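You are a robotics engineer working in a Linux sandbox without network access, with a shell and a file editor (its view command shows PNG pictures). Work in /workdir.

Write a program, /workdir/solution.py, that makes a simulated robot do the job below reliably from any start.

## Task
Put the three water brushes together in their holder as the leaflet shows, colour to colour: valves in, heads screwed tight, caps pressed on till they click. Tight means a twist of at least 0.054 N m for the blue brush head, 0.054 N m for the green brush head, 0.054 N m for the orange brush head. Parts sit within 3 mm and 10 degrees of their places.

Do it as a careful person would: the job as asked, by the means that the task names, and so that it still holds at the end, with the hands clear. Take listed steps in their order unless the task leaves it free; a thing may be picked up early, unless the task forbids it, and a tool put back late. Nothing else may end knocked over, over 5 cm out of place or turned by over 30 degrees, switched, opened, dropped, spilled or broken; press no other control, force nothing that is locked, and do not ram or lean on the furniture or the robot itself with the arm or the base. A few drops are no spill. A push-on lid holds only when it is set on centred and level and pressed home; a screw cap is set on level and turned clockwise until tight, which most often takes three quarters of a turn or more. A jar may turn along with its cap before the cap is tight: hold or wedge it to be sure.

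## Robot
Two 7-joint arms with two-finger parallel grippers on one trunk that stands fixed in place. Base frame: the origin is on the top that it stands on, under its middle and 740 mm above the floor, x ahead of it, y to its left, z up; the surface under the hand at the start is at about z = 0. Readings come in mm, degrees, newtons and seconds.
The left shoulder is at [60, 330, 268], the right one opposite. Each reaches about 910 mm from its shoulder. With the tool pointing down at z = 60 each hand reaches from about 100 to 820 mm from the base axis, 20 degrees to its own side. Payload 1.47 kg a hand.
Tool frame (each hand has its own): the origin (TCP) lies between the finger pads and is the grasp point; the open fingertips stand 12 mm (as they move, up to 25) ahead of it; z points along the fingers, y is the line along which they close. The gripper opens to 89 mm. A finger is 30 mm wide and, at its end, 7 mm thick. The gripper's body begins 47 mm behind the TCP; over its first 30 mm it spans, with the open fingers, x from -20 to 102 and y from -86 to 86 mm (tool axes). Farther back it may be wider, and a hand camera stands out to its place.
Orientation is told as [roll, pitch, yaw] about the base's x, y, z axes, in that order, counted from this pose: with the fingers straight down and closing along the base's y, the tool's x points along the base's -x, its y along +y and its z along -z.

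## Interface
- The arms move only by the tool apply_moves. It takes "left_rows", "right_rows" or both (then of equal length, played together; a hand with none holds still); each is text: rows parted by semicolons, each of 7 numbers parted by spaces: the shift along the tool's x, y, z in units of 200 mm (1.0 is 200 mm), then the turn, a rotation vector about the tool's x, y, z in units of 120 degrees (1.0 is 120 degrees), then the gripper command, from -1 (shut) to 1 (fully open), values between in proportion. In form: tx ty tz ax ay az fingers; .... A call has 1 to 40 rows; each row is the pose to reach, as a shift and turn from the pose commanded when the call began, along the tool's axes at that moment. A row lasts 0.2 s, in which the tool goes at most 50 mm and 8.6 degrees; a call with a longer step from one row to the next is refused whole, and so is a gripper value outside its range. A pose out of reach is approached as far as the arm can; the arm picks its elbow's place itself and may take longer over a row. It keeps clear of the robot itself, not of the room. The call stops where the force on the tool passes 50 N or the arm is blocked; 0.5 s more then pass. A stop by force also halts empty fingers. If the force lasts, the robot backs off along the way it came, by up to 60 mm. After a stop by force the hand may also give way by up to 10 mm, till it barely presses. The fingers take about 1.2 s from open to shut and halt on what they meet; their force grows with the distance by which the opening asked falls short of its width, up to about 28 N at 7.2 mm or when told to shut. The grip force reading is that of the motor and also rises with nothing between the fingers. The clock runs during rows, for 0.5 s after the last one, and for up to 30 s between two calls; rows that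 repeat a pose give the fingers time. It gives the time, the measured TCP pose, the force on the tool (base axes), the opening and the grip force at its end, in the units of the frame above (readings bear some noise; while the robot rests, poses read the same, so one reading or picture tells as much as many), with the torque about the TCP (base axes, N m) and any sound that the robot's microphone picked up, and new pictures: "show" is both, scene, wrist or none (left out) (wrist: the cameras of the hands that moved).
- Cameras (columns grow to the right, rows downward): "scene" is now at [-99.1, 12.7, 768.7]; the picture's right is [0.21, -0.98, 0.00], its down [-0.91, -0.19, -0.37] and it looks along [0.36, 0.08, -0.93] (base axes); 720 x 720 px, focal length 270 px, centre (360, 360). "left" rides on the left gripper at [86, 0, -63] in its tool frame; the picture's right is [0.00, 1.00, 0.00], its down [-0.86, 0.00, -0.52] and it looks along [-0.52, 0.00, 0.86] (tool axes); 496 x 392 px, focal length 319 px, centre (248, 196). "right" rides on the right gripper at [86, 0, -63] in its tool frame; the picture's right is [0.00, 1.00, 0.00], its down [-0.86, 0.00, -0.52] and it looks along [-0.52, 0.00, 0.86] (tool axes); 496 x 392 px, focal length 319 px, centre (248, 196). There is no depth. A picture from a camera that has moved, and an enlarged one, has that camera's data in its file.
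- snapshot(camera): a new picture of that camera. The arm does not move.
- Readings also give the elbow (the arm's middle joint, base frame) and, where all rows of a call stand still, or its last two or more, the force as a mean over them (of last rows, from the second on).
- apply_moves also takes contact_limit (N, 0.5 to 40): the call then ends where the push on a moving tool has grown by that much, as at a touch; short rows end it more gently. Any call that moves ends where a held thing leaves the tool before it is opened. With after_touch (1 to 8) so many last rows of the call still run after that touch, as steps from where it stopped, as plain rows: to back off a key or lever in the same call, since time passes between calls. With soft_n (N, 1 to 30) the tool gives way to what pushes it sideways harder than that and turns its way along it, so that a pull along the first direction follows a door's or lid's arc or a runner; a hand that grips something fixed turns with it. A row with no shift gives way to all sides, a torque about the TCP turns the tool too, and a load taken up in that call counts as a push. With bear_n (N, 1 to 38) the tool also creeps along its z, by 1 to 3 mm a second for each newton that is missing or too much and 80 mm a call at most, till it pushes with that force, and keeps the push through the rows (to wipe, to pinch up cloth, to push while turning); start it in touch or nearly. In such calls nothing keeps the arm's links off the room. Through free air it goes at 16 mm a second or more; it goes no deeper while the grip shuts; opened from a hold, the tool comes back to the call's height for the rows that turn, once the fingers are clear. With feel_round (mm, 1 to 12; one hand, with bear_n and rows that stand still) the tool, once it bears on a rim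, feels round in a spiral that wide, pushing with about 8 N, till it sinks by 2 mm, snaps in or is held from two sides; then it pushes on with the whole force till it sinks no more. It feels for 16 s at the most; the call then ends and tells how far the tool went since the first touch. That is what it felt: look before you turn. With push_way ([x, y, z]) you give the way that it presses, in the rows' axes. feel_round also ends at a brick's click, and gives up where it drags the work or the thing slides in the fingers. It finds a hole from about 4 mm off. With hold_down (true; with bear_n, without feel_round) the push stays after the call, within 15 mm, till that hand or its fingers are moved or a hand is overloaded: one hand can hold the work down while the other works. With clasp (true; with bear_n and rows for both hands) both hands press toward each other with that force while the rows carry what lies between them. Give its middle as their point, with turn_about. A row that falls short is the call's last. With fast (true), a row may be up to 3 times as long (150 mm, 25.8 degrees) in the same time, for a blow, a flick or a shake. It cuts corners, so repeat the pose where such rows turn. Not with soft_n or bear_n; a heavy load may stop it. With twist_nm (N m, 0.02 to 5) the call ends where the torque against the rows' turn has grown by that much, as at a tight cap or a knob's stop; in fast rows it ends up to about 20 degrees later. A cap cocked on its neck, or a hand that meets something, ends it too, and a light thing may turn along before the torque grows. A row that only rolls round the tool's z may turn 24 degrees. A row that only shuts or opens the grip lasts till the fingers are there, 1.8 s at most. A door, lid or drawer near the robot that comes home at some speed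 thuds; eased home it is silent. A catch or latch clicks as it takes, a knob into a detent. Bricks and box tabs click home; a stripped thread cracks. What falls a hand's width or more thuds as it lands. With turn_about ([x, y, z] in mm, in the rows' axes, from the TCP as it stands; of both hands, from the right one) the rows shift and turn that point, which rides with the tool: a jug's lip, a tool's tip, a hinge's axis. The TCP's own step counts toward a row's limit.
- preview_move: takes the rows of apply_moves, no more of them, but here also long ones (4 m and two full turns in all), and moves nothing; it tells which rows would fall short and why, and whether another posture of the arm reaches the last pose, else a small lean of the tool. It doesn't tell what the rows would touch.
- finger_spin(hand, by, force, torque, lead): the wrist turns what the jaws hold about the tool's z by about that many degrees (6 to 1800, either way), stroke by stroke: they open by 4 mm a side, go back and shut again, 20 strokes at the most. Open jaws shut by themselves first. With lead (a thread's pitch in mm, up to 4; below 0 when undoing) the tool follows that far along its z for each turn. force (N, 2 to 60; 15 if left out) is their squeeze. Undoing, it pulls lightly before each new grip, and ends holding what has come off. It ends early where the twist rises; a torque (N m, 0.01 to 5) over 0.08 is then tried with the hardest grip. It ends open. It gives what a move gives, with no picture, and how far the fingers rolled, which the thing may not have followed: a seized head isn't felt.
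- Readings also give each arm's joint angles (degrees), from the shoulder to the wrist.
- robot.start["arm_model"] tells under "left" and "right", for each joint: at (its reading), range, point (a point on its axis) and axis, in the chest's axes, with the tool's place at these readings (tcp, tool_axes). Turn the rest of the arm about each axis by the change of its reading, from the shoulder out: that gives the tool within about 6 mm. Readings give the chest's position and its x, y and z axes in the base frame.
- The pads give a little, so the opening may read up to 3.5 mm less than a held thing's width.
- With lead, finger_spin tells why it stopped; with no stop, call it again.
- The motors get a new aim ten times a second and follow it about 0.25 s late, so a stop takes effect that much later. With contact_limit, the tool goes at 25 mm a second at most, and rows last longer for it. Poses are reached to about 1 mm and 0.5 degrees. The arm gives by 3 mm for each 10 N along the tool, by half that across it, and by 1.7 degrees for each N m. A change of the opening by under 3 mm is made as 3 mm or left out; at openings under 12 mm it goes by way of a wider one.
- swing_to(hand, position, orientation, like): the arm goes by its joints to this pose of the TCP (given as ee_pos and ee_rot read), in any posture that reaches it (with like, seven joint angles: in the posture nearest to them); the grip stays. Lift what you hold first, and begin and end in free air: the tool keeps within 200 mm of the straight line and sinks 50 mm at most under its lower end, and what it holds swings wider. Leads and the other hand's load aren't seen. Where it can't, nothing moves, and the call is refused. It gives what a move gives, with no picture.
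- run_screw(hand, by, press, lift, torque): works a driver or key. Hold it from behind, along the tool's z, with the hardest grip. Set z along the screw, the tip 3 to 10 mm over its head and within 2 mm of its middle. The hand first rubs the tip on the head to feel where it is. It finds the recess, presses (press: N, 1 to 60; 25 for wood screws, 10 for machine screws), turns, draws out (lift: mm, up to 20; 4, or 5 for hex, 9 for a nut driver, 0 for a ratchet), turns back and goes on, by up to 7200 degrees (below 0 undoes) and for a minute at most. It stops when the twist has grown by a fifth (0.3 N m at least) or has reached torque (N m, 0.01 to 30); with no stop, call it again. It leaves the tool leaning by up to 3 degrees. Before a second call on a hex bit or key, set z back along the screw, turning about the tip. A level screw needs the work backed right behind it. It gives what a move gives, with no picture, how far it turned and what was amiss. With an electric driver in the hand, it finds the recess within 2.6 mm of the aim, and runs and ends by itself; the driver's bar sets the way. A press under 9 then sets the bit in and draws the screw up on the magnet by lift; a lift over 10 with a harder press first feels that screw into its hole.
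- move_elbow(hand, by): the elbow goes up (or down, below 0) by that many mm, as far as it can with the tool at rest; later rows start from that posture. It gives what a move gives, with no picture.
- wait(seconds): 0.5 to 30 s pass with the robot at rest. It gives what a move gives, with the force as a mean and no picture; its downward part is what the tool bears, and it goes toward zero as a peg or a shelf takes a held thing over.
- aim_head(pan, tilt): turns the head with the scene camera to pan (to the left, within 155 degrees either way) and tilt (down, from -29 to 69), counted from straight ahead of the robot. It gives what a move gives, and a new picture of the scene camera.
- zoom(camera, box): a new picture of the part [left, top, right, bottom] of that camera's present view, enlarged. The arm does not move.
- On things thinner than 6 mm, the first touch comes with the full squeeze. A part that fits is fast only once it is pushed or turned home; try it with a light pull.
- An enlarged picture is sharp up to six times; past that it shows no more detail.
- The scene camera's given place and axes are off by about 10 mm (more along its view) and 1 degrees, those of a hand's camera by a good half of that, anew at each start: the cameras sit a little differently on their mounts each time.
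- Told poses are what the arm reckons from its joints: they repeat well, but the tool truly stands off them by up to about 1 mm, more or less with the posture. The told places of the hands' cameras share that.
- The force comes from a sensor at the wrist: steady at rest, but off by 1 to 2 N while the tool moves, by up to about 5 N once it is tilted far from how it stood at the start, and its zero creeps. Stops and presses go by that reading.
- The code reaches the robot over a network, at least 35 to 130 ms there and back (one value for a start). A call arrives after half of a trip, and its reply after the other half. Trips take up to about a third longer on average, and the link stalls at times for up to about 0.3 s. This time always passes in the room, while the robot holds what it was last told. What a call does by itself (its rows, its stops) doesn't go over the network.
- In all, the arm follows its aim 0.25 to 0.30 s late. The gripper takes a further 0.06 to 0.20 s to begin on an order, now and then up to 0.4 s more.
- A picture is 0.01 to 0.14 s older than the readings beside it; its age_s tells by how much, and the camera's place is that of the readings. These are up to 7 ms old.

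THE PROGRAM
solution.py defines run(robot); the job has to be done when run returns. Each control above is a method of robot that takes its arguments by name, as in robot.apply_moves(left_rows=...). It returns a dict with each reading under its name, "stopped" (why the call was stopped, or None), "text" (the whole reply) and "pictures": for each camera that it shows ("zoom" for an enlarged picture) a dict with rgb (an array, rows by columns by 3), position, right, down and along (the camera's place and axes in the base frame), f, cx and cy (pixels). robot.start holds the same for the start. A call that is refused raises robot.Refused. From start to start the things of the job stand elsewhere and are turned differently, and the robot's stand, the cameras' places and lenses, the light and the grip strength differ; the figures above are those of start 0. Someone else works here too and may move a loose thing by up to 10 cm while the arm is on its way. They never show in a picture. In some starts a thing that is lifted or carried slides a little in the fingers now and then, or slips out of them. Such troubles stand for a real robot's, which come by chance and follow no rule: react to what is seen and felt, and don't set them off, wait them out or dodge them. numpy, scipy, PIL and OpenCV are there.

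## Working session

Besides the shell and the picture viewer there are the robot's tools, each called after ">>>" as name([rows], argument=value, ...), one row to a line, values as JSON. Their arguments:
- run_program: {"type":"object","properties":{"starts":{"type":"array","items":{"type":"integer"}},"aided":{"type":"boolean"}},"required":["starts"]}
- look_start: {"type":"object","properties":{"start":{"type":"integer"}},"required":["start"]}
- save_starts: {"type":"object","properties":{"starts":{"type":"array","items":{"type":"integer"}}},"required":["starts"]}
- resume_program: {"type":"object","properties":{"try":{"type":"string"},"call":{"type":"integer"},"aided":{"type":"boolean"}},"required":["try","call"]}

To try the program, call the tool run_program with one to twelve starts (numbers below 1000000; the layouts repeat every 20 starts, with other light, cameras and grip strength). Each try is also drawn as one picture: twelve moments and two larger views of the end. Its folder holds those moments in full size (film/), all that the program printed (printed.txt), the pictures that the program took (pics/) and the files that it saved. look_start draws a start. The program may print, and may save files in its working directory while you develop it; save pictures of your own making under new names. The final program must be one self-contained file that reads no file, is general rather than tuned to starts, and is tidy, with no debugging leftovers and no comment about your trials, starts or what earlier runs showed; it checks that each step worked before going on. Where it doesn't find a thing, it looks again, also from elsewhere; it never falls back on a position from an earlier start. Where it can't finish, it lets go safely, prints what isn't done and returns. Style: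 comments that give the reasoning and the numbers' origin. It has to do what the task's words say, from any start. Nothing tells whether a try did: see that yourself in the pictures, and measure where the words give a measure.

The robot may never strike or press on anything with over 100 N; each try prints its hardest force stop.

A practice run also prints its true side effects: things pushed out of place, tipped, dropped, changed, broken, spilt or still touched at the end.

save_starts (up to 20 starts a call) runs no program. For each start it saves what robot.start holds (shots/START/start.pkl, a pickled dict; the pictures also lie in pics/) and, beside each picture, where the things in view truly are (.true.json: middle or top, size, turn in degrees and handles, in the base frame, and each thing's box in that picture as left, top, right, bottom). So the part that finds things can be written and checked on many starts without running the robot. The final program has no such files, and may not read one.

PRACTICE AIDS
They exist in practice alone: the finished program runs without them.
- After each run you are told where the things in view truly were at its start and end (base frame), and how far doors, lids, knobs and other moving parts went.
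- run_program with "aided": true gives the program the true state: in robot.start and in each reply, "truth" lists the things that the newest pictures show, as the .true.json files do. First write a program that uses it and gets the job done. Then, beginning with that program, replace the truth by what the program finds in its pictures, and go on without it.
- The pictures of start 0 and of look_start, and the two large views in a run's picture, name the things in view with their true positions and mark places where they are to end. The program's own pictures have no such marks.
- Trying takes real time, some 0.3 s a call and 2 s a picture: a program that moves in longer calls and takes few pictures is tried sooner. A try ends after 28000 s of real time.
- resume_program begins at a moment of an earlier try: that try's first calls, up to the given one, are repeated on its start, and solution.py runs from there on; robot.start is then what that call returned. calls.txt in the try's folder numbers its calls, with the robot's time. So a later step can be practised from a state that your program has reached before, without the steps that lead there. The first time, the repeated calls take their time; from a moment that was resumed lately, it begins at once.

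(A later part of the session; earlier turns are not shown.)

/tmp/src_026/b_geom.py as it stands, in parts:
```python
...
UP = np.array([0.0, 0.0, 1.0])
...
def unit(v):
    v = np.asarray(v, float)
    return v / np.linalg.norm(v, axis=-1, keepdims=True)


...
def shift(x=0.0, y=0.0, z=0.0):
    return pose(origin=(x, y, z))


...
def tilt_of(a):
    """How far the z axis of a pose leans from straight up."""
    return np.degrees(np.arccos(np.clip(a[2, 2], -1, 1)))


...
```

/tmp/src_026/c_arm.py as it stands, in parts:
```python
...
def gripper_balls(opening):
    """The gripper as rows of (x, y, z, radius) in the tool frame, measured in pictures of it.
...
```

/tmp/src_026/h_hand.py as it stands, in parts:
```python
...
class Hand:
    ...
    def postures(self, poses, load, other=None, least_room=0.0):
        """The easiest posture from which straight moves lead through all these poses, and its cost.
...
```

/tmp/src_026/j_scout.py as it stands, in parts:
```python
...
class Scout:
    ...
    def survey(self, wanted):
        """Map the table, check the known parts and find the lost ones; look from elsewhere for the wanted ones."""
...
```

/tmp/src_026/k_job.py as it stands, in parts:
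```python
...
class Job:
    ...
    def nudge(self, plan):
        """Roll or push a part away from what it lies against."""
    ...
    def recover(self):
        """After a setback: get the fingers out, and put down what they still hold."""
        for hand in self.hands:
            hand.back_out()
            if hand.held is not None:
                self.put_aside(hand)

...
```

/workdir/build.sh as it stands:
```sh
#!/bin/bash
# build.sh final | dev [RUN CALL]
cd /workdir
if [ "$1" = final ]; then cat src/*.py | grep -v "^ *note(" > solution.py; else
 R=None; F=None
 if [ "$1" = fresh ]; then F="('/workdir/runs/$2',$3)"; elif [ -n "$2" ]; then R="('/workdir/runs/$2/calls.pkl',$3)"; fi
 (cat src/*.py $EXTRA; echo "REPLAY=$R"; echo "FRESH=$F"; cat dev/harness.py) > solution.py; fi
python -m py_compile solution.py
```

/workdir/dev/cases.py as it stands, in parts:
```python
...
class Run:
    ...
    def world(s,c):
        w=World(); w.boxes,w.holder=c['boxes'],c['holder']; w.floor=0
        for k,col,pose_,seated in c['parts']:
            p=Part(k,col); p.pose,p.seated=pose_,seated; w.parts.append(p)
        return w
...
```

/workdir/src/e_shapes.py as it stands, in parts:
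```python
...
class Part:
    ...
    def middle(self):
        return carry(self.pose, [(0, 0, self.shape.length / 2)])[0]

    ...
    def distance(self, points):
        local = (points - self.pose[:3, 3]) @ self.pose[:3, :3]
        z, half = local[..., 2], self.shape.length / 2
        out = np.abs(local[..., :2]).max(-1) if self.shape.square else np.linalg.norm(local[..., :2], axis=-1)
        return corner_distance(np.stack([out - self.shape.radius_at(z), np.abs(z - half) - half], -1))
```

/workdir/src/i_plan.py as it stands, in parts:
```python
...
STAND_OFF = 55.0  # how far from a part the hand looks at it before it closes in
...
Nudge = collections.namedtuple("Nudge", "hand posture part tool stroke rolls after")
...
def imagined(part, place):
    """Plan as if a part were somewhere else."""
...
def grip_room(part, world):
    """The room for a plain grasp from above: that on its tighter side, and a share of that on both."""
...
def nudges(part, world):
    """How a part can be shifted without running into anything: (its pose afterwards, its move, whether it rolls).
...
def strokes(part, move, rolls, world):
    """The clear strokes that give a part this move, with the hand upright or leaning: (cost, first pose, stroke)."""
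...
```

```bash
cd /workdir && cat > dev/x_nudge.py <<'E'

def run(robot):
    job=Job(robot); parts=job.world.parts; job.scout.survey(parts); world=job.world
    def truth(part):
        key='flow valve' if part.kind=='valve' else f'{part.colour} brush {part.kind}'
        return None
    def test(part,rolls,far,lean):
        if part.pose is None: job.scout.survey([part])
        best=None
        for after,move,r in nudges(part,world):
            if r!=rolls or abs(np.linalg.norm(move)-far)>1: continue
            ahead=unit(move); want=unit(UP+0.45*{'f':ahead,'b':-ahead,'s':np.cross(UP,ahead),'0':0*UP}[lean])
            with imagined(part,after): room=grip_room(part,world)
            for cost,tool,stroke in strokes(part,move,r,world):
                if -tool[:3,2]@want>0.999 and (best is None or cost-room<best[0]):
                    for hand in job.hands:
                        q,_=hand.postures([shift(z=STAND_OFF)@tool,tool,shift(*stroke)@tool],gripper_balls(0))
                        if q is not None: best=(cost-room,Nudge(hand,q,part,tool,stroke,r,after)); break
        if best is None: print('TEST none',part,rolls,lean); return
        was=part.middle
        with imagined(part,best[1].after): planned=part.middle-was
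        try: job.nudge(best[1])
        except Setback as e: print('Setback',e); job.recover()
        print('TEST',part,'roll' if rolls else 'push',lean,'planned',planned.round(),'got',None if part.pose is None else ((part.middle-was).round(),round(tilt_of(part.pose))))
    free=lambda kind: max((p for p in parts if p.kind==kind and p.pose is not None),key=lambda p:world.distance(p.middle[None],p,floor=False)[0])
    cap,head,valve=free('cap'),free('head'),free('valve')
    for a in ((cap,True,12,'f'),(cap,True,12,'b'),(cap,True,12,'s'),(cap,False,30,'s'),(cap,False,30,'b'),(head,True,12,'f'),(head,True,12,'s'),(head,False,30,'f'),(valve,False,20,'0'),(valve,False,20,'s'),(valve,False,20,'0')): test(*a)
E
EXTRA=dev/x_nudge.py ./build.sh dev
```

```text
(no output)
```

>>> run_program(starts=[43], aided=true)

```text
start 43: the program ran to its end; ended at 592 s after 303 calls; force stops 0; side effects: none; picture: runs/027_start43/film.png
truly, at the start (base frame, mm): blue brush barrel middle [247.0, 353.0, 8.0], turned -105.0 degrees; flow valve middle [125.0, -71.0, 9.0], turned 113.0 degrees; green brush barrel middle [446.0, 338.0, 8.0], turned -101.0 degrees; flow valve middle [441.0, -99.0, 9.0], turned 78.0 degrees; orange brush barrel middle [285.0, 279.0, 8.0], turned -119.0 degrees; flow valve middle [177.0, 71.0, 9.0], turned -27.0 degrees; blue brush head middle [217.0, -36.0, 8.0], turned 18.0 degrees; blue brush cap middle [265.0, -194.0, 10.0], turned 47.0 degrees; green brush head middle [198.0, 4.0, 8.0], turned -60.0 degrees; green brush cap middle [410.0, 68.0, 10.0], turned 15.0 degrees; orange brush head middle [449.0, 20.0, 8.0], turned -177.0 degrees; orange brush cap middle [294.0, 235.0, 10.0], turned 35.0 degrees; water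 brush leaflet middle [610.0, 67.0, 133.0], turned -84.0 degrees; peg board middle [335.0, -87.0, 11.0], turned -89.0 degrees; palette disc middle [385.0, -378.0, 18.0], turned -90.0 degrees
truly, at the end (base frame, mm): blue brush barrel middle [247.0, 353.0, 8.0], turned -105.0 degrees; flow valve middle [171.0, -31.0, 9.0], turned 135.0 degrees; green brush barrel middle [446.0, 338.0, 8.0], turned -101.0 degrees; flow valve middle [441.0, -99.0, 9.0], turned 78.0 degrees; orange brush barrel middle [285.0, 279.0, 8.0], turned -119.0 degrees; flow valve middle [177.0, 71.0, 9.0], turned -27.0 degrees; blue brush head middle [218.0, -38.0, 8.0], turned 16.0 degrees; blue brush cap middle [265.0, -194.0, 10.0], turned 47.0 degrees; green brush head middle [198.0, 4.0, 8.0], turned -60.0 degrees; green brush cap middle [410.0, 68.0, 10.0], turned 15.0 degrees; orange brush head middle [449.0, 20.0, 8.0], turned -177.0 degrees; orange brush cap middle [262.0, 211.0, 10.0], turned 35.0 degrees; peg board middle [335.0, -87.0, 11.0], turned -89.0 degrees; palette disc middle [385.0, -378.0, 18.0], turned -90.0 degrees
TEST valve of the blue brush push 0 planned [17. 10.  0.] got (array([30., 20.,  0.]), 180)
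TEST valve of the blue brush push s planned [20.  0.  0.] got (array([17.,  1.,  0.]), 180)
TEST valve of the blue brush push 0 planned [ 0. 20.  0.] got (array([-0., 20.,  0.]), 180)
cpu 129 MB 374
```

```bash
cd /workdir; grep -E 'TEST|Setback' runs/027_start43/log.txt | cut -c1-260; cat build.sh; wc -l src/*.py; cat src/*.py | grep -v "^ *note(" | awk 'length>120'
```

```text
TEST orange cap roll f planned [-10.  -7.   0.] got (array([-10.,  -6.,   0.]), 90)
TEST orange cap roll b planned [-10.  -7.   0.] got (array([-13.,  -9.,   0.]), 90)
TEST orange cap roll s planned [-10.  -7.   0.] got (array([-10.,  -7.,   0.]), 90)
TEST orange cap push s planned [ 17. -25.   0.] got (array([ 17., -24.,   0.]), 90)
TEST orange cap push b planned [-17.  25.   0.] got (array([-17.,  23.,   0.]), 90)
TEST blue head roll f planned [-6. -3.  0.] got (array([-11.,  -5.,   0.]), 98)
TEST blue head roll s planned [7. 1. 0.] got (array([12.,  3.,  0.]), 98)
TEST none blue head False f
TEST valve of the blue brush push 0 planned [17. 10.  0.] got (array([30., 20.,  0.]), 180)
TEST valve of the blue brush push s planned [20.  0.  0.] got (array([17.,  1.,  0.]), 180)
TEST valve of the blue brush push 0 planned [ 0. 20.  0.] got (array([-0., 20.,  0.]), 180)
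#!/bin/bash
# build.sh final | dev [RUN CALL]
cd /workdir
if [ "$1" = final ]; then cat src/*.py | grep -v "^ *note(" > solution.py; else
 R=None; F=None
 if [ "$1" = fresh ]; then F="('/workdir/runs/$2',$3)"; elif [ -n "$2" ]; then R="('/workdir/runs/$2/calls.pkl',$3)"; fi
 (cat src/*.py $EXTRA; echo "REPLAY=$R"; echo "FRESH=$F"; cat dev/harness.py) > solution.py; fi
python -m py_compile solution.py
    17 src/a_head.py
    77 src/b_geom.py
   138 src/c_arm.py
    85 src/d_world.py
    95 src/e_shapes.py
   250 src/f_picture.py
   204 src/g_see.py
   346 src/h_hand.py
   291 src/i_plan.py
   178 src/j_scout.py
   451 src/k_job.py
  2132 total
                options += [(cost - gain, part, tool, stroke, rolls, after) for cost, tool, stroke in ways if gain > 0.3]
```

```bash
cd /workdir; cat src/a_head.py src/b_geom.py src/c_arm.py src/d_world.py src/e_shapes.py
```

```text
"""Put three water brushes together in their holder: barrels, valves, heads, caps.

The hand cameras map the table and find the parts. Each part is looked at again just before it is
gripped and once more in the fingers, is set in by feel, and is checked before the next one is begun.
Lengths are in mm and angles in degrees (joint angles in radians); a pose is a 4 x 4 matrix.
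"""
import collections
import contextlib
import copy
import functools
import itertools

import cv2
import numpy as np
from scipy import ndimage
from scipy.spatial.transform import Rotation


# ---------------------------------------------------------------------------------------------------
# Geometry
# ---------------------------------------------------------------------------------------------------

UP = np.array([0.0, 0.0, 1.0])
TOOL_DOWN = np.diag([-1.0, 1.0, -1.0])  # the tool's axes at roll = pitch = yaw = 0


class Setback(Exception):
    """A step did not work, but may work if it is tried afresh."""


class Refusal(Setback):
    """The robot would not do as it was told, and has not moved."""


class DeadEnd(Setback):
    """No clear way to a pose or a posture was found."""


def unit(v):
    v = np.asarray(v, float)
    return v / np.linalg.norm(v, axis=-1, keepdims=True)


def pose(axes=np.eye(3), origin=(0, 0, 0)):
    result = np.eye(4)
    result[:3, :3], result[:3, 3] = axes, origin
    return result


def shift(x=0.0, y=0.0, z=0.0):
    return pose(origin=(x, y, z))


def turn(x=0.0, y=0.0, z=0.0):
    """The pose that turns by this rotation vector."""
    return pose(Rotation.from_rotvec([x, y, z], degrees=True).as_matrix())


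def frame(origin, z, x):
    """The pose with this z axis whose x axis comes nearest to x."""
    y = unit(np.cross(z, x))
    return pose(np.column_stack([np.cross(y, unit(z)), y, unit(z)]), origin)


def inverse(a):
    return np.linalg.inv(a)


def carry(a, points):
    """The points of frame a (or of a stack of frames), told in the frame that a is told in."""
    return np.asarray(points, float) @ np.swapaxes(a[..., :3, :3], -1, -2) + a[..., None, :3, 3]


def rotation_vector(a):
    return Rotation.from_matrix(a[:3, :3]).as_rotvec(degrees=True)


def heading(degrees):
    return np.array([np.cos(np.radians(degrees)), np.sin(np.radians(degrees)), 0.0])


def direction(azimuth, rise):
    return heading(azimuth) * np.cos(np.radians(rise)) + UP * np.sin(np.radians(rise))


def tilt_of(a):
    """How far the z axis of a pose leans from straight up."""
    return np.degrees(np.arccos(np.clip(a[2, 2], -1, 1)))


def corner_distance(excess):
    """Signed distance from a box or a cylinder, given how far the points lie beyond each of its faces."""
    return np.linalg.norm(np.maximum(excess, 0), axis=-1) + np.minimum(excess.max(-1), 0)


# ---------------------------------------------------------------------------------------------------
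# The robot's shape and kinematics
# ---------------------------------------------------------------------------------------------------

FULL_OPENING = 89.0
PAD_HALF_WIDTH, PAD_LENGTH, PAD_CORNER = 15.5, 40.0, 3.0  # measured in pictures of the fingers
CAMERA_MOUNT = frame((86, 0, -63), (-0.5171, 0, 0.8559), (0, 1, 0))  # in the tool frame, as specified
CAMERA_SPREAD = 196 / 319  # half the height of its picture over its focal length


def fingertip(opening):
    """How far the fingertips stand ahead of the TCP: they swing on 55 mm links from 12 (open) to 25."""
    return np.sqrt(55 ** 2 - (opening / 2 - 8.95) ** 2) - 30.04


def gripper_balls(opening):
    """The gripper as rows of (x, y, z, radius) in the tool frame, measured in pictures of it.

    The fingers are drawn tightly, since they have to pass between things; the rest has 3 to 5 mm to spare.
    """
    y, tip = opening / 2, fingertip(opening)
    finger = [(x, y + 3.5, tip - 3.5, 3.5) for x in np.linspace(-12, 12, 7)]
    finger += [(x, y + 3.5, tip - z, 3.5) for x in (-12, 12) for z in np.linspace(8, 36.5, 7)]
    finger += [(x, y + 8, tip - z, 5.5) for x in (-3.5, 3.5) for z in (14, 22, 30, 38)]
    finger += [(0, v, z, 11) for v, z in np.linspace((y + 8, tip - 46), (47 + 0.35 * opening, -49), 4)]
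    body = [(0, v, z, 30) for v in (-28, 0, 28) for z in (-73, -100)]
    body += [(0, v, z, 42) for v in (-14, 14) for z in (-132, -165)]
    body += [(-42, 0, -95, 24), (-42, 0, -113, 24), (55, 0, -100, 24), (86, 0, -78, 23), (92, 0, -90, 23)]
    return np.vstack([finger, np.multiply(finger, (1, -1, 1, 1)), body])


def finger_boxes(opening):
    """The pads and the fingers' backs as (pose, half sizes) in the tool frame, with half a mm to spare."""
    y, tip = opening / 2, fingertip(opening)
    return [(shift(0, side * (y + out), tip - back), half) for side in (-1, 1)
            for out, back, half in ((3.5, 20, (16, 4, 20.5)), (10, 29, (9, 4, 19)))]


def thinned(balls):
    """Every large ball and every fourth small one: enough where centimetres are kept free."""
    return balls[(balls[:, 3] > 6) | (np.arange(len(balls)) % 4 == 0)]


def carry_balls(a, balls):
    centres = carry(a, balls[:, :3])
    return np.concatenate([centres, np.broadcast_to(balls[:, 3:], centres.shape[:-1] + (1,))], -1)


def gap_between(a, b):
    """The least gap between two sets of balls, for each entry of a stack."""
    apart = np.linalg.norm(a[..., :, None, :3] - b[..., None, :, :3], axis=-1)
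    return (apart - a[..., :, None, 3] - b[..., None, :, 3]).min((-1, -2))


class Arm:
    """Kinematics of one arm from the robot's own model; most methods work on a stack of postures."""

    def __init__(self, start, name):
        model = start["arm_model"][name]
        chest = pose(np.transpose(start["chest axes"]), start["chest position"])
        self.zero, self.limits = np.radians(model["at"]), np.radians(model["range"])
        self.points = carry(chest, model["point"])
        self.axes = unit(np.array(model["axis"]) @ chest[:3, :3].T)
        self.tool = chest @ frame(model["tcp"], model["tool_axes"][2], model["tool_axes"][0])
        self.shoulder = self.points[0]
        # The arm is kept from reaching round behind the mast, from leaning far back and from stretching.
        self.ease = self.limits.copy()
        self.ease[0], self.ease[1, 0], self.ease[3, 0] = np.radians((-112, 112)), np.radians(-66), np.radians(36)

    def forward(self, q):
        """The tool's pose, and a point on each joint's axis with that axis."""
        rot, move = np.tile(np.eye(3), (len(q), 1, 1)), np.zeros((len(q), 3))
        points, axes = [], []
        for point, axis, angle in zip(self.points, self.axes, (q - self.zero).T[:, :, None, None]):
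            points.append(rot @ point + move)
            axes.append(rot @ axis)
            k = np.cross(np.eye(3), axis)
            rot = rot @ (np.eye(3) + np.sin(angle) * k + (1 - np.cos(angle)) * (k @ k))
            move = points[-1] - rot @ point
        chain = np.tile(np.eye(4), (len(q), 1, 1))
        chain[:, :3, :3], chain[:, :3, 3] = rot, move
        return chain @ self.tool, np.stack(points, 1), np.stack(axes, 1)

    def tool_at(self, q):
        return self.forward(q[None])[0][0]

    def solve(self, goal, q, rounds=40):
        """Damped least squares from the postures q to a pose: the postures, and which of them reach it."""
        lever = 200.0  # a radian of turn counts like this many mm
        for _ in range(rounds):
            tool, points, axes = self.forward(q)
            twist = np.cross(tool[:, :3, :3], goal[..., :3, :3], axis=-2).sum(-1) / 2
            error = np.hstack([(goal[..., :3, 3] - tool[:, :3, 3]) / lever, twist])
            jac = np.concatenate([np.cross(axes, tool[:, None, :3, 3] - points) / lever, axes], 2)
            normal = jac.transpose(0, 2, 1) @ jac + 1e-3 * np.eye(6)
            step = (jac @ np.linalg.solve(normal, error[..., None]))[..., 0]
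            step /= np.maximum(1, np.abs(step).max(1, keepdims=True) / 0.4)
            q = np.clip(q + step, *self.limits.T)
        miss = np.abs(tool - goal)[:, :3] * (lever, lever, lever, 1)
        return q, miss.max((1, 2)) < 1.0

    def seeds(self, goal):
        """Elbow-up postures that face the goal, with the elbow swung out and the wrist rolled by steps."""
        way = goal[:3, 3] - 200 * goal[:3, 2] - self.shoulder
        facing = np.degrees(np.arctan2(way[1], way[0])) * self.axes[0, 2]
        return np.radians([(facing - swing, -20, swing, 115, 0, 75, roll)
                           for swing in (-70, -35, 0, 35, 70) for roll in (-130, 0, 130)])

    def strain(self, q):
        """How awkward postures are; infinite within 8 degrees of a limit, where the arm leaves its path."""
        room = np.degrees(np.minimum(q - self.ease[:, 0], self.ease[:, 1] - q))
        cost = (np.maximum(0, 1 - room / 30) ** 2).sum(1) * 4
        cost += np.maximum(0, 1 - np.abs(q[:, 5]) / 0.6) ** 2 * 3  # the wrist is singular when straight
        cost += 0.3 * q[:, 2] ** 2 + 0.15 * q[:, 4] ** 2
        return np.where(room.min(1) < 8, np.inf, cost)

    def balls(self, q):
        """The tool's pose and the links as balls: the pedestal and upper arm, and the forearm and wrist.

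        The joint housings stand out sideways; they are drawn on both sides, which leaves some to spare.
        """
        tool, points, axes = self.forward(q)
        shoulder, bend, elbow, wrist = points[:, 1], points[:, 2], points[:, 3], points[:, 5]
        forearm = wrist + 190 * unit(axes[:, 4] * ((elbow - wrist) * axes[:, 4]).sum(1, keepdims=True))
        knuckle = tool[:, :3, 3] - 247 * tool[:, :3, 2]
        upper = [(shoulder * (1, 1, 0) + z * UP, 66) for z in (0, 60, 120, 180)]
        upper += [(shoulder + (bend - shoulder) * t + side * (1 - t) * axes[:, 1], 60)
                  for t in (0, 0.25, 0.5, 0.75) for side in (-40, 40)] + [(bend, 58)]
        lower = [(elbow + (forearm - elbow) * t + side * (1 - t) * axes[:, 3], 54)
                 for t in (0, 0.35, 0.7) for side in (-50, 50)]
        lower += [(forearm + (wrist - forearm) * t + side * t * axes[:, 5], 47)
                  for t in (0, 0.33, 0.67, 1) for side in (-35, 35)]
        lower += [(knuckle + z * tool[:, :3, 2], 44) for z in (-5, 40)]
        upper, lower = (np.stack([np.column_stack([c, np.full(len(q), r)]) for c, r in links], 1)
                        for links in (upper, lower))
        return tool, upper, lower


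# ---------------------------------------------------------------------------------------------------
# What is in the way
# ---------------------------------------------------------------------------------------------------

MAP_CORNER, MAP_CELL, MAP_SHAPE = np.array([-20.0, -400.0]), 2.0, (380, 520)
TALLEST = 280.0  # of the things on the table: a leaflet's easel, with 15 mm to spare
ARM_GAP = 45.0  # the robot itself halts an arm where the models of the two are about 32 mm apart
NO_SCREENS = ([], np.zeros((0, 4)))


class World:
    """The obstacles, as signed distances."""

    def __init__(self):
        # Till the table is mapped the hands stay at the height at which they start, above all on it.
        self.floor, self.walls = 270.0, np.array([600.0, 484.0])
        self.bare, self.clutter = None, None  # maps: where the table is bare, and the distance from clutter
        # Boxes are (pose, half sizes). The head's mast stands between the arms: foot, foot plate and pole.
        self.boxes = {"foot": (shift(), (48, 48, 75)), "plate": (shift(-15, 0, 88), (85, 30, 22)),
                      "pole": (shift(-45), (75, 38, 900))}
        # Right of the map lies another job, with an easel of its own.
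        self.boxes["next job"] = (shift(y=MAP_CORNER[1] - 1030), (1000, 1000, TALLEST))
        self.pedestals, self.parts, self.holder, self.arm_gap = [], [], None, ARM_GAP

    def box_distance(self, points):
        return np.min([corner_distance(np.abs((points - place[:3, 3]) @ place[:3, :3]) - half)
                       for place, half in self.boxes.values()], 0)

    def part_distance(self, points, without=None):
        return np.min([np.full(points.shape[:-1], np.inf)] + [
            part.distance(points) for part in self.parts if part is not without and part.pose is not None], 0)

    def ground(self, places):
        """The height of what a thing would lie on at these places: the table, the board or the holder."""
        heights = np.zeros(places.shape[:-1])
        for place, half in (self.boxes[name] for name in ("board", "holder") if name in self.boxes):
            heights[(np.abs((places - place[:2, 3]) @ place[:2, :2]) < half[:2]).all(-1)] = 2 * half[2]
        return heights

    def fixed_distance(self, points):
        gaps = [(self.walls - points[..., :2]).min(-1), self.box_distance(points)]
        gaps += [np.maximum(np.linalg.norm(points[..., :2] - p[:2], axis=-1) - 64, points[..., 2] - 20)
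                 for p in self.pedestals]  # the flanges on which the arms stand
        if self.clutter is not None:
            # What is not known more exactly is taken to be as bad as the leaflet's easel on top of the
            # palette: 40 mm straight up from its outline, then rising at 68 degrees.
            cells = np.moveaxis((points[..., :2] - MAP_CORNER) / MAP_CELL, -1, 0)
            side = ndimage.map_coordinates(self.clutter, cells, order=1, mode="nearest") - 3
            height = points[..., 2]
            gaps.append(np.max([side, 0.927 * side + 0.375 * (height - 40), height - TALLEST], 0))
        return np.min(gaps, 0)

    def distance(self, points, without=None, floor=True):
        gaps = np.minimum(self.fixed_distance(points), self.part_distance(points, without))
        return np.minimum(gaps, points[..., 2] - self.floor) if floor else gaps

    def clearance(self, balls, without=None):
        return (self.distance(balls[..., :3], without) - balls[..., 3]).min(-1)

    def brush(self, colour):
        return [part for part in self.parts if part.seated and part.colour == colour]

    def blocked(self, points, eye, screens, without=()):
        """Which points are hidden from an eye by a fixed box, a seated part, or screens: (boxes, balls)."""
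        boxes = [box for name, box in self.boxes.items() if name in ("foot", "plate", "pole", "holder", "board")]
        boxes += [(part.pose @ shift(z=part.shape.length / 2), part.shape.bounds(0)[-1] * (1, 1, 0.5))
                  for part in self.parts if part.seated and part not in without]
        places, halves = (np.array(column) for column in zip(*boxes, *screens[0]))
        rays = points + 3 * unit(eye - points) - eye  # a point on a box's own face is not hidden by it
        first, way = (eye - places[:, None, :3, 3]) @ places[:, :3, :3], rays @ places[:, :3, :3] + 1e-9
        middle, reach = -first / way, halves[:, None] / np.abs(way)
        in_box = np.maximum((middle - reach).max(-1), 0) < np.minimum((middle + reach).min(-1), 1)
        centres, radii = screens[1][:, :3] - eye, screens[1][:, 3:]
        along, square = centres @ rays.T, (rays ** 2).sum(1)
        share = np.clip(along / square, 0, 1)
        in_ball = (centres ** 2).sum(1)[:, None] - 2 * share * along + share ** 2 * square < radii ** 2
        return in_box.any(0) | in_ball.any(0)

    def hidden(self, points, picture, without=()):
        return self.blocked(points, picture.camera[:3, 3], picture.screens, without)

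    def seat(self, part):
        """Where a part belongs, with the x axis of the holder."""
        return self.holder @ shift(0, (COLOURS.index(part.colour) - 1) * SOCKET_PITCH, part.shape.seat - SOCKET_DEPTH)

# ---------------------------------------------------------------------------------------------------
# The things of the job (sizes measured in enlarged pictures)
# ---------------------------------------------------------------------------------------------------

COLOURS = ("orange", "green", "blue")  # the sockets in the order of the holder's y axis
HOLDER_HALF, SOCKET_PITCH, SOCKET_DEPTH = np.array([25.5, 87.5, 19.75]), 58.0, 32.0
BOARD_HALF, PEG_PITCH, PEG_TOP = np.array([75.0, 80.0, 7.0]), 52.0, 23.0


def ring(radius, z, square=False):
    """Points round a circle, or round a square of this half width whose corners are rounded to 2 mm."""
    angles = (np.arange(32) + 0.5) * np.pi / 16
    ways = np.column_stack([np.cos(angles), np.sin(angles)])
    return np.column_stack([np.sign(ways) * (radius - 2) + 2 * ways if square else radius * ways, np.full(32, z)])


def box_corners(half):
    return np.array(list(itertools.product((-1, 1), repeat=3))) * half


class Shape:
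    """A part, with z along its axis from the end that goes in first, as convex pieces of one colour.

    A piece is a list of (z, radius). A mark is a flat disc on top: (colour, z, radius).
    """

    def __init__(self, colour, profiles, grip, seat, sinks, stands, square=False, mark=None, bristles=0.0, droop=0.0):
        self.colour, self.square = colour, square
        self.pieces = [(colour, np.vstack([ring(r, z, square and k == 0) for z, r in profile]))
                       for k, profile in enumerate(profiles)]
        self.mark = mark and (mark[0], ring(mark[2], mark[1]))
        self.grip = grip  # the stretch of the axis over which the part has its full, even width
        self.seat, self.sinks = seat, sinks  # how high it sits over the socket's floor, and how deep it goes in
        self.mouth = (seat + sinks) * UP  # where its lower end is as it begins to go in
        self.stands = stands  # the ways up in which it can stand
        self.droop = droop  # how far the axis dips when the part lies on the table
        self.profile = np.vstack(profiles).astype(float)
        self.length, self.radius = self.profile.max(0) + (bristles, 0)
        # The height of its middle when it lies.
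        self.rest_height = ((self.profile - (self.length / 2, 0)) @ heading(90 - droop)[:2]).max()
        self.balls = np.array([(0, 0, z, self.radius_at(z)) for z in np.linspace(4, self.length - 4, 9)])

    def bounds(self, margin, low=0.0, high=np.inf):
        """The corners of a box round a stretch of the part."""
        high = min(high, self.length)
        return box_corners(np.add((self.radius, self.radius, (high - low) / 2), margin)) + (low + high) / 2 * UP

    def skin(self, low, high):
        """Points all over a stretch of the part."""
        return np.vstack([ring(self.radius_at(z), z)[::4] for z in np.linspace(low, min(high, self.profile[-1, 0]), 6)])

    def radius_at(self, z):
        return np.interp(z, *self.profile.T)


def shape_of(kind, colour):
    if kind == "barrel":
        return Shape("pale " + colour, [[(0, 5.6), (2, 7.5), (83, 7.5), (84.6, 6.5)], [(84.6, 6), (96.5, 5.9)]],
                     grip=(2, 83), seat=0, sinks=SOCKET_DEPTH, stands=(1,), square=True)
    if kind == "valve":
        return Shape("black", [[(0, 2.5), (0.6, 3), (9.8, 3)], [(9.8, 5.95), (17, 5.95), (18, 5)]],
                     grip=(10, 17), seat=86.7, sinks=9.8, stands=(1, -1), mark=("white", 18, 3))
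    if kind == "head":
        return Shape("deep " + colour, [[(0, 10), (17.3, 9.85)], [(17.3, 8.05), (27.6, 8.05), (38.8, 3.3)]],
                     grip=(0, 17), seat=84.6, sinks=20, stands=(1,), bristles=16.2, droop=8)
    # A cap's way in is counted from the tip of the head's cone; the bristles pass with 5 mm of play.
    return Shape("pale " + colour, [[(0, 10.2), (12, 10.25), (42, 9.8), (45, 8.1)]],
                 grip=(0, 42), seat=102.4, sinks=22, stands=(1, -1))


class Part:
    def __init__(self, kind, colour):
        self.kind, self.colour, self.shape = kind, colour, shape_of(kind, colour)
        self.pose = None  # None while it is not known where it is
        self.seated, self.clicked = False, False
        self.failures, self.decoys = 0, []  # decoys: places where it seemed to be, but could not be had

    def __str__(self):
        return f"valve of the {self.colour} brush" if self.kind == "valve" else f"{self.colour} {self.kind}"

    @property
    def middle(self):
        return carry(self.pose, [(0, 0, self.shape.length / 2)])[0]

    @property
    def yaw(self):
        return np.degrees(np.arctan2(self.pose[1, 2], self.pose[0, 2]))

    def distance(self, points):
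        local = (points - self.pose[:3, 3]) @ self.pose[:3, :3]
        z, half = local[..., 2], self.shape.length / 2
        out = np.abs(local[..., :2]).max(-1) if self.shape.square else np.linalg.norm(local[..., :2], axis=-1)
        return corner_distance(np.stack([out - self.shape.radius_at(z), np.abs(z - half) - half], -1))
```

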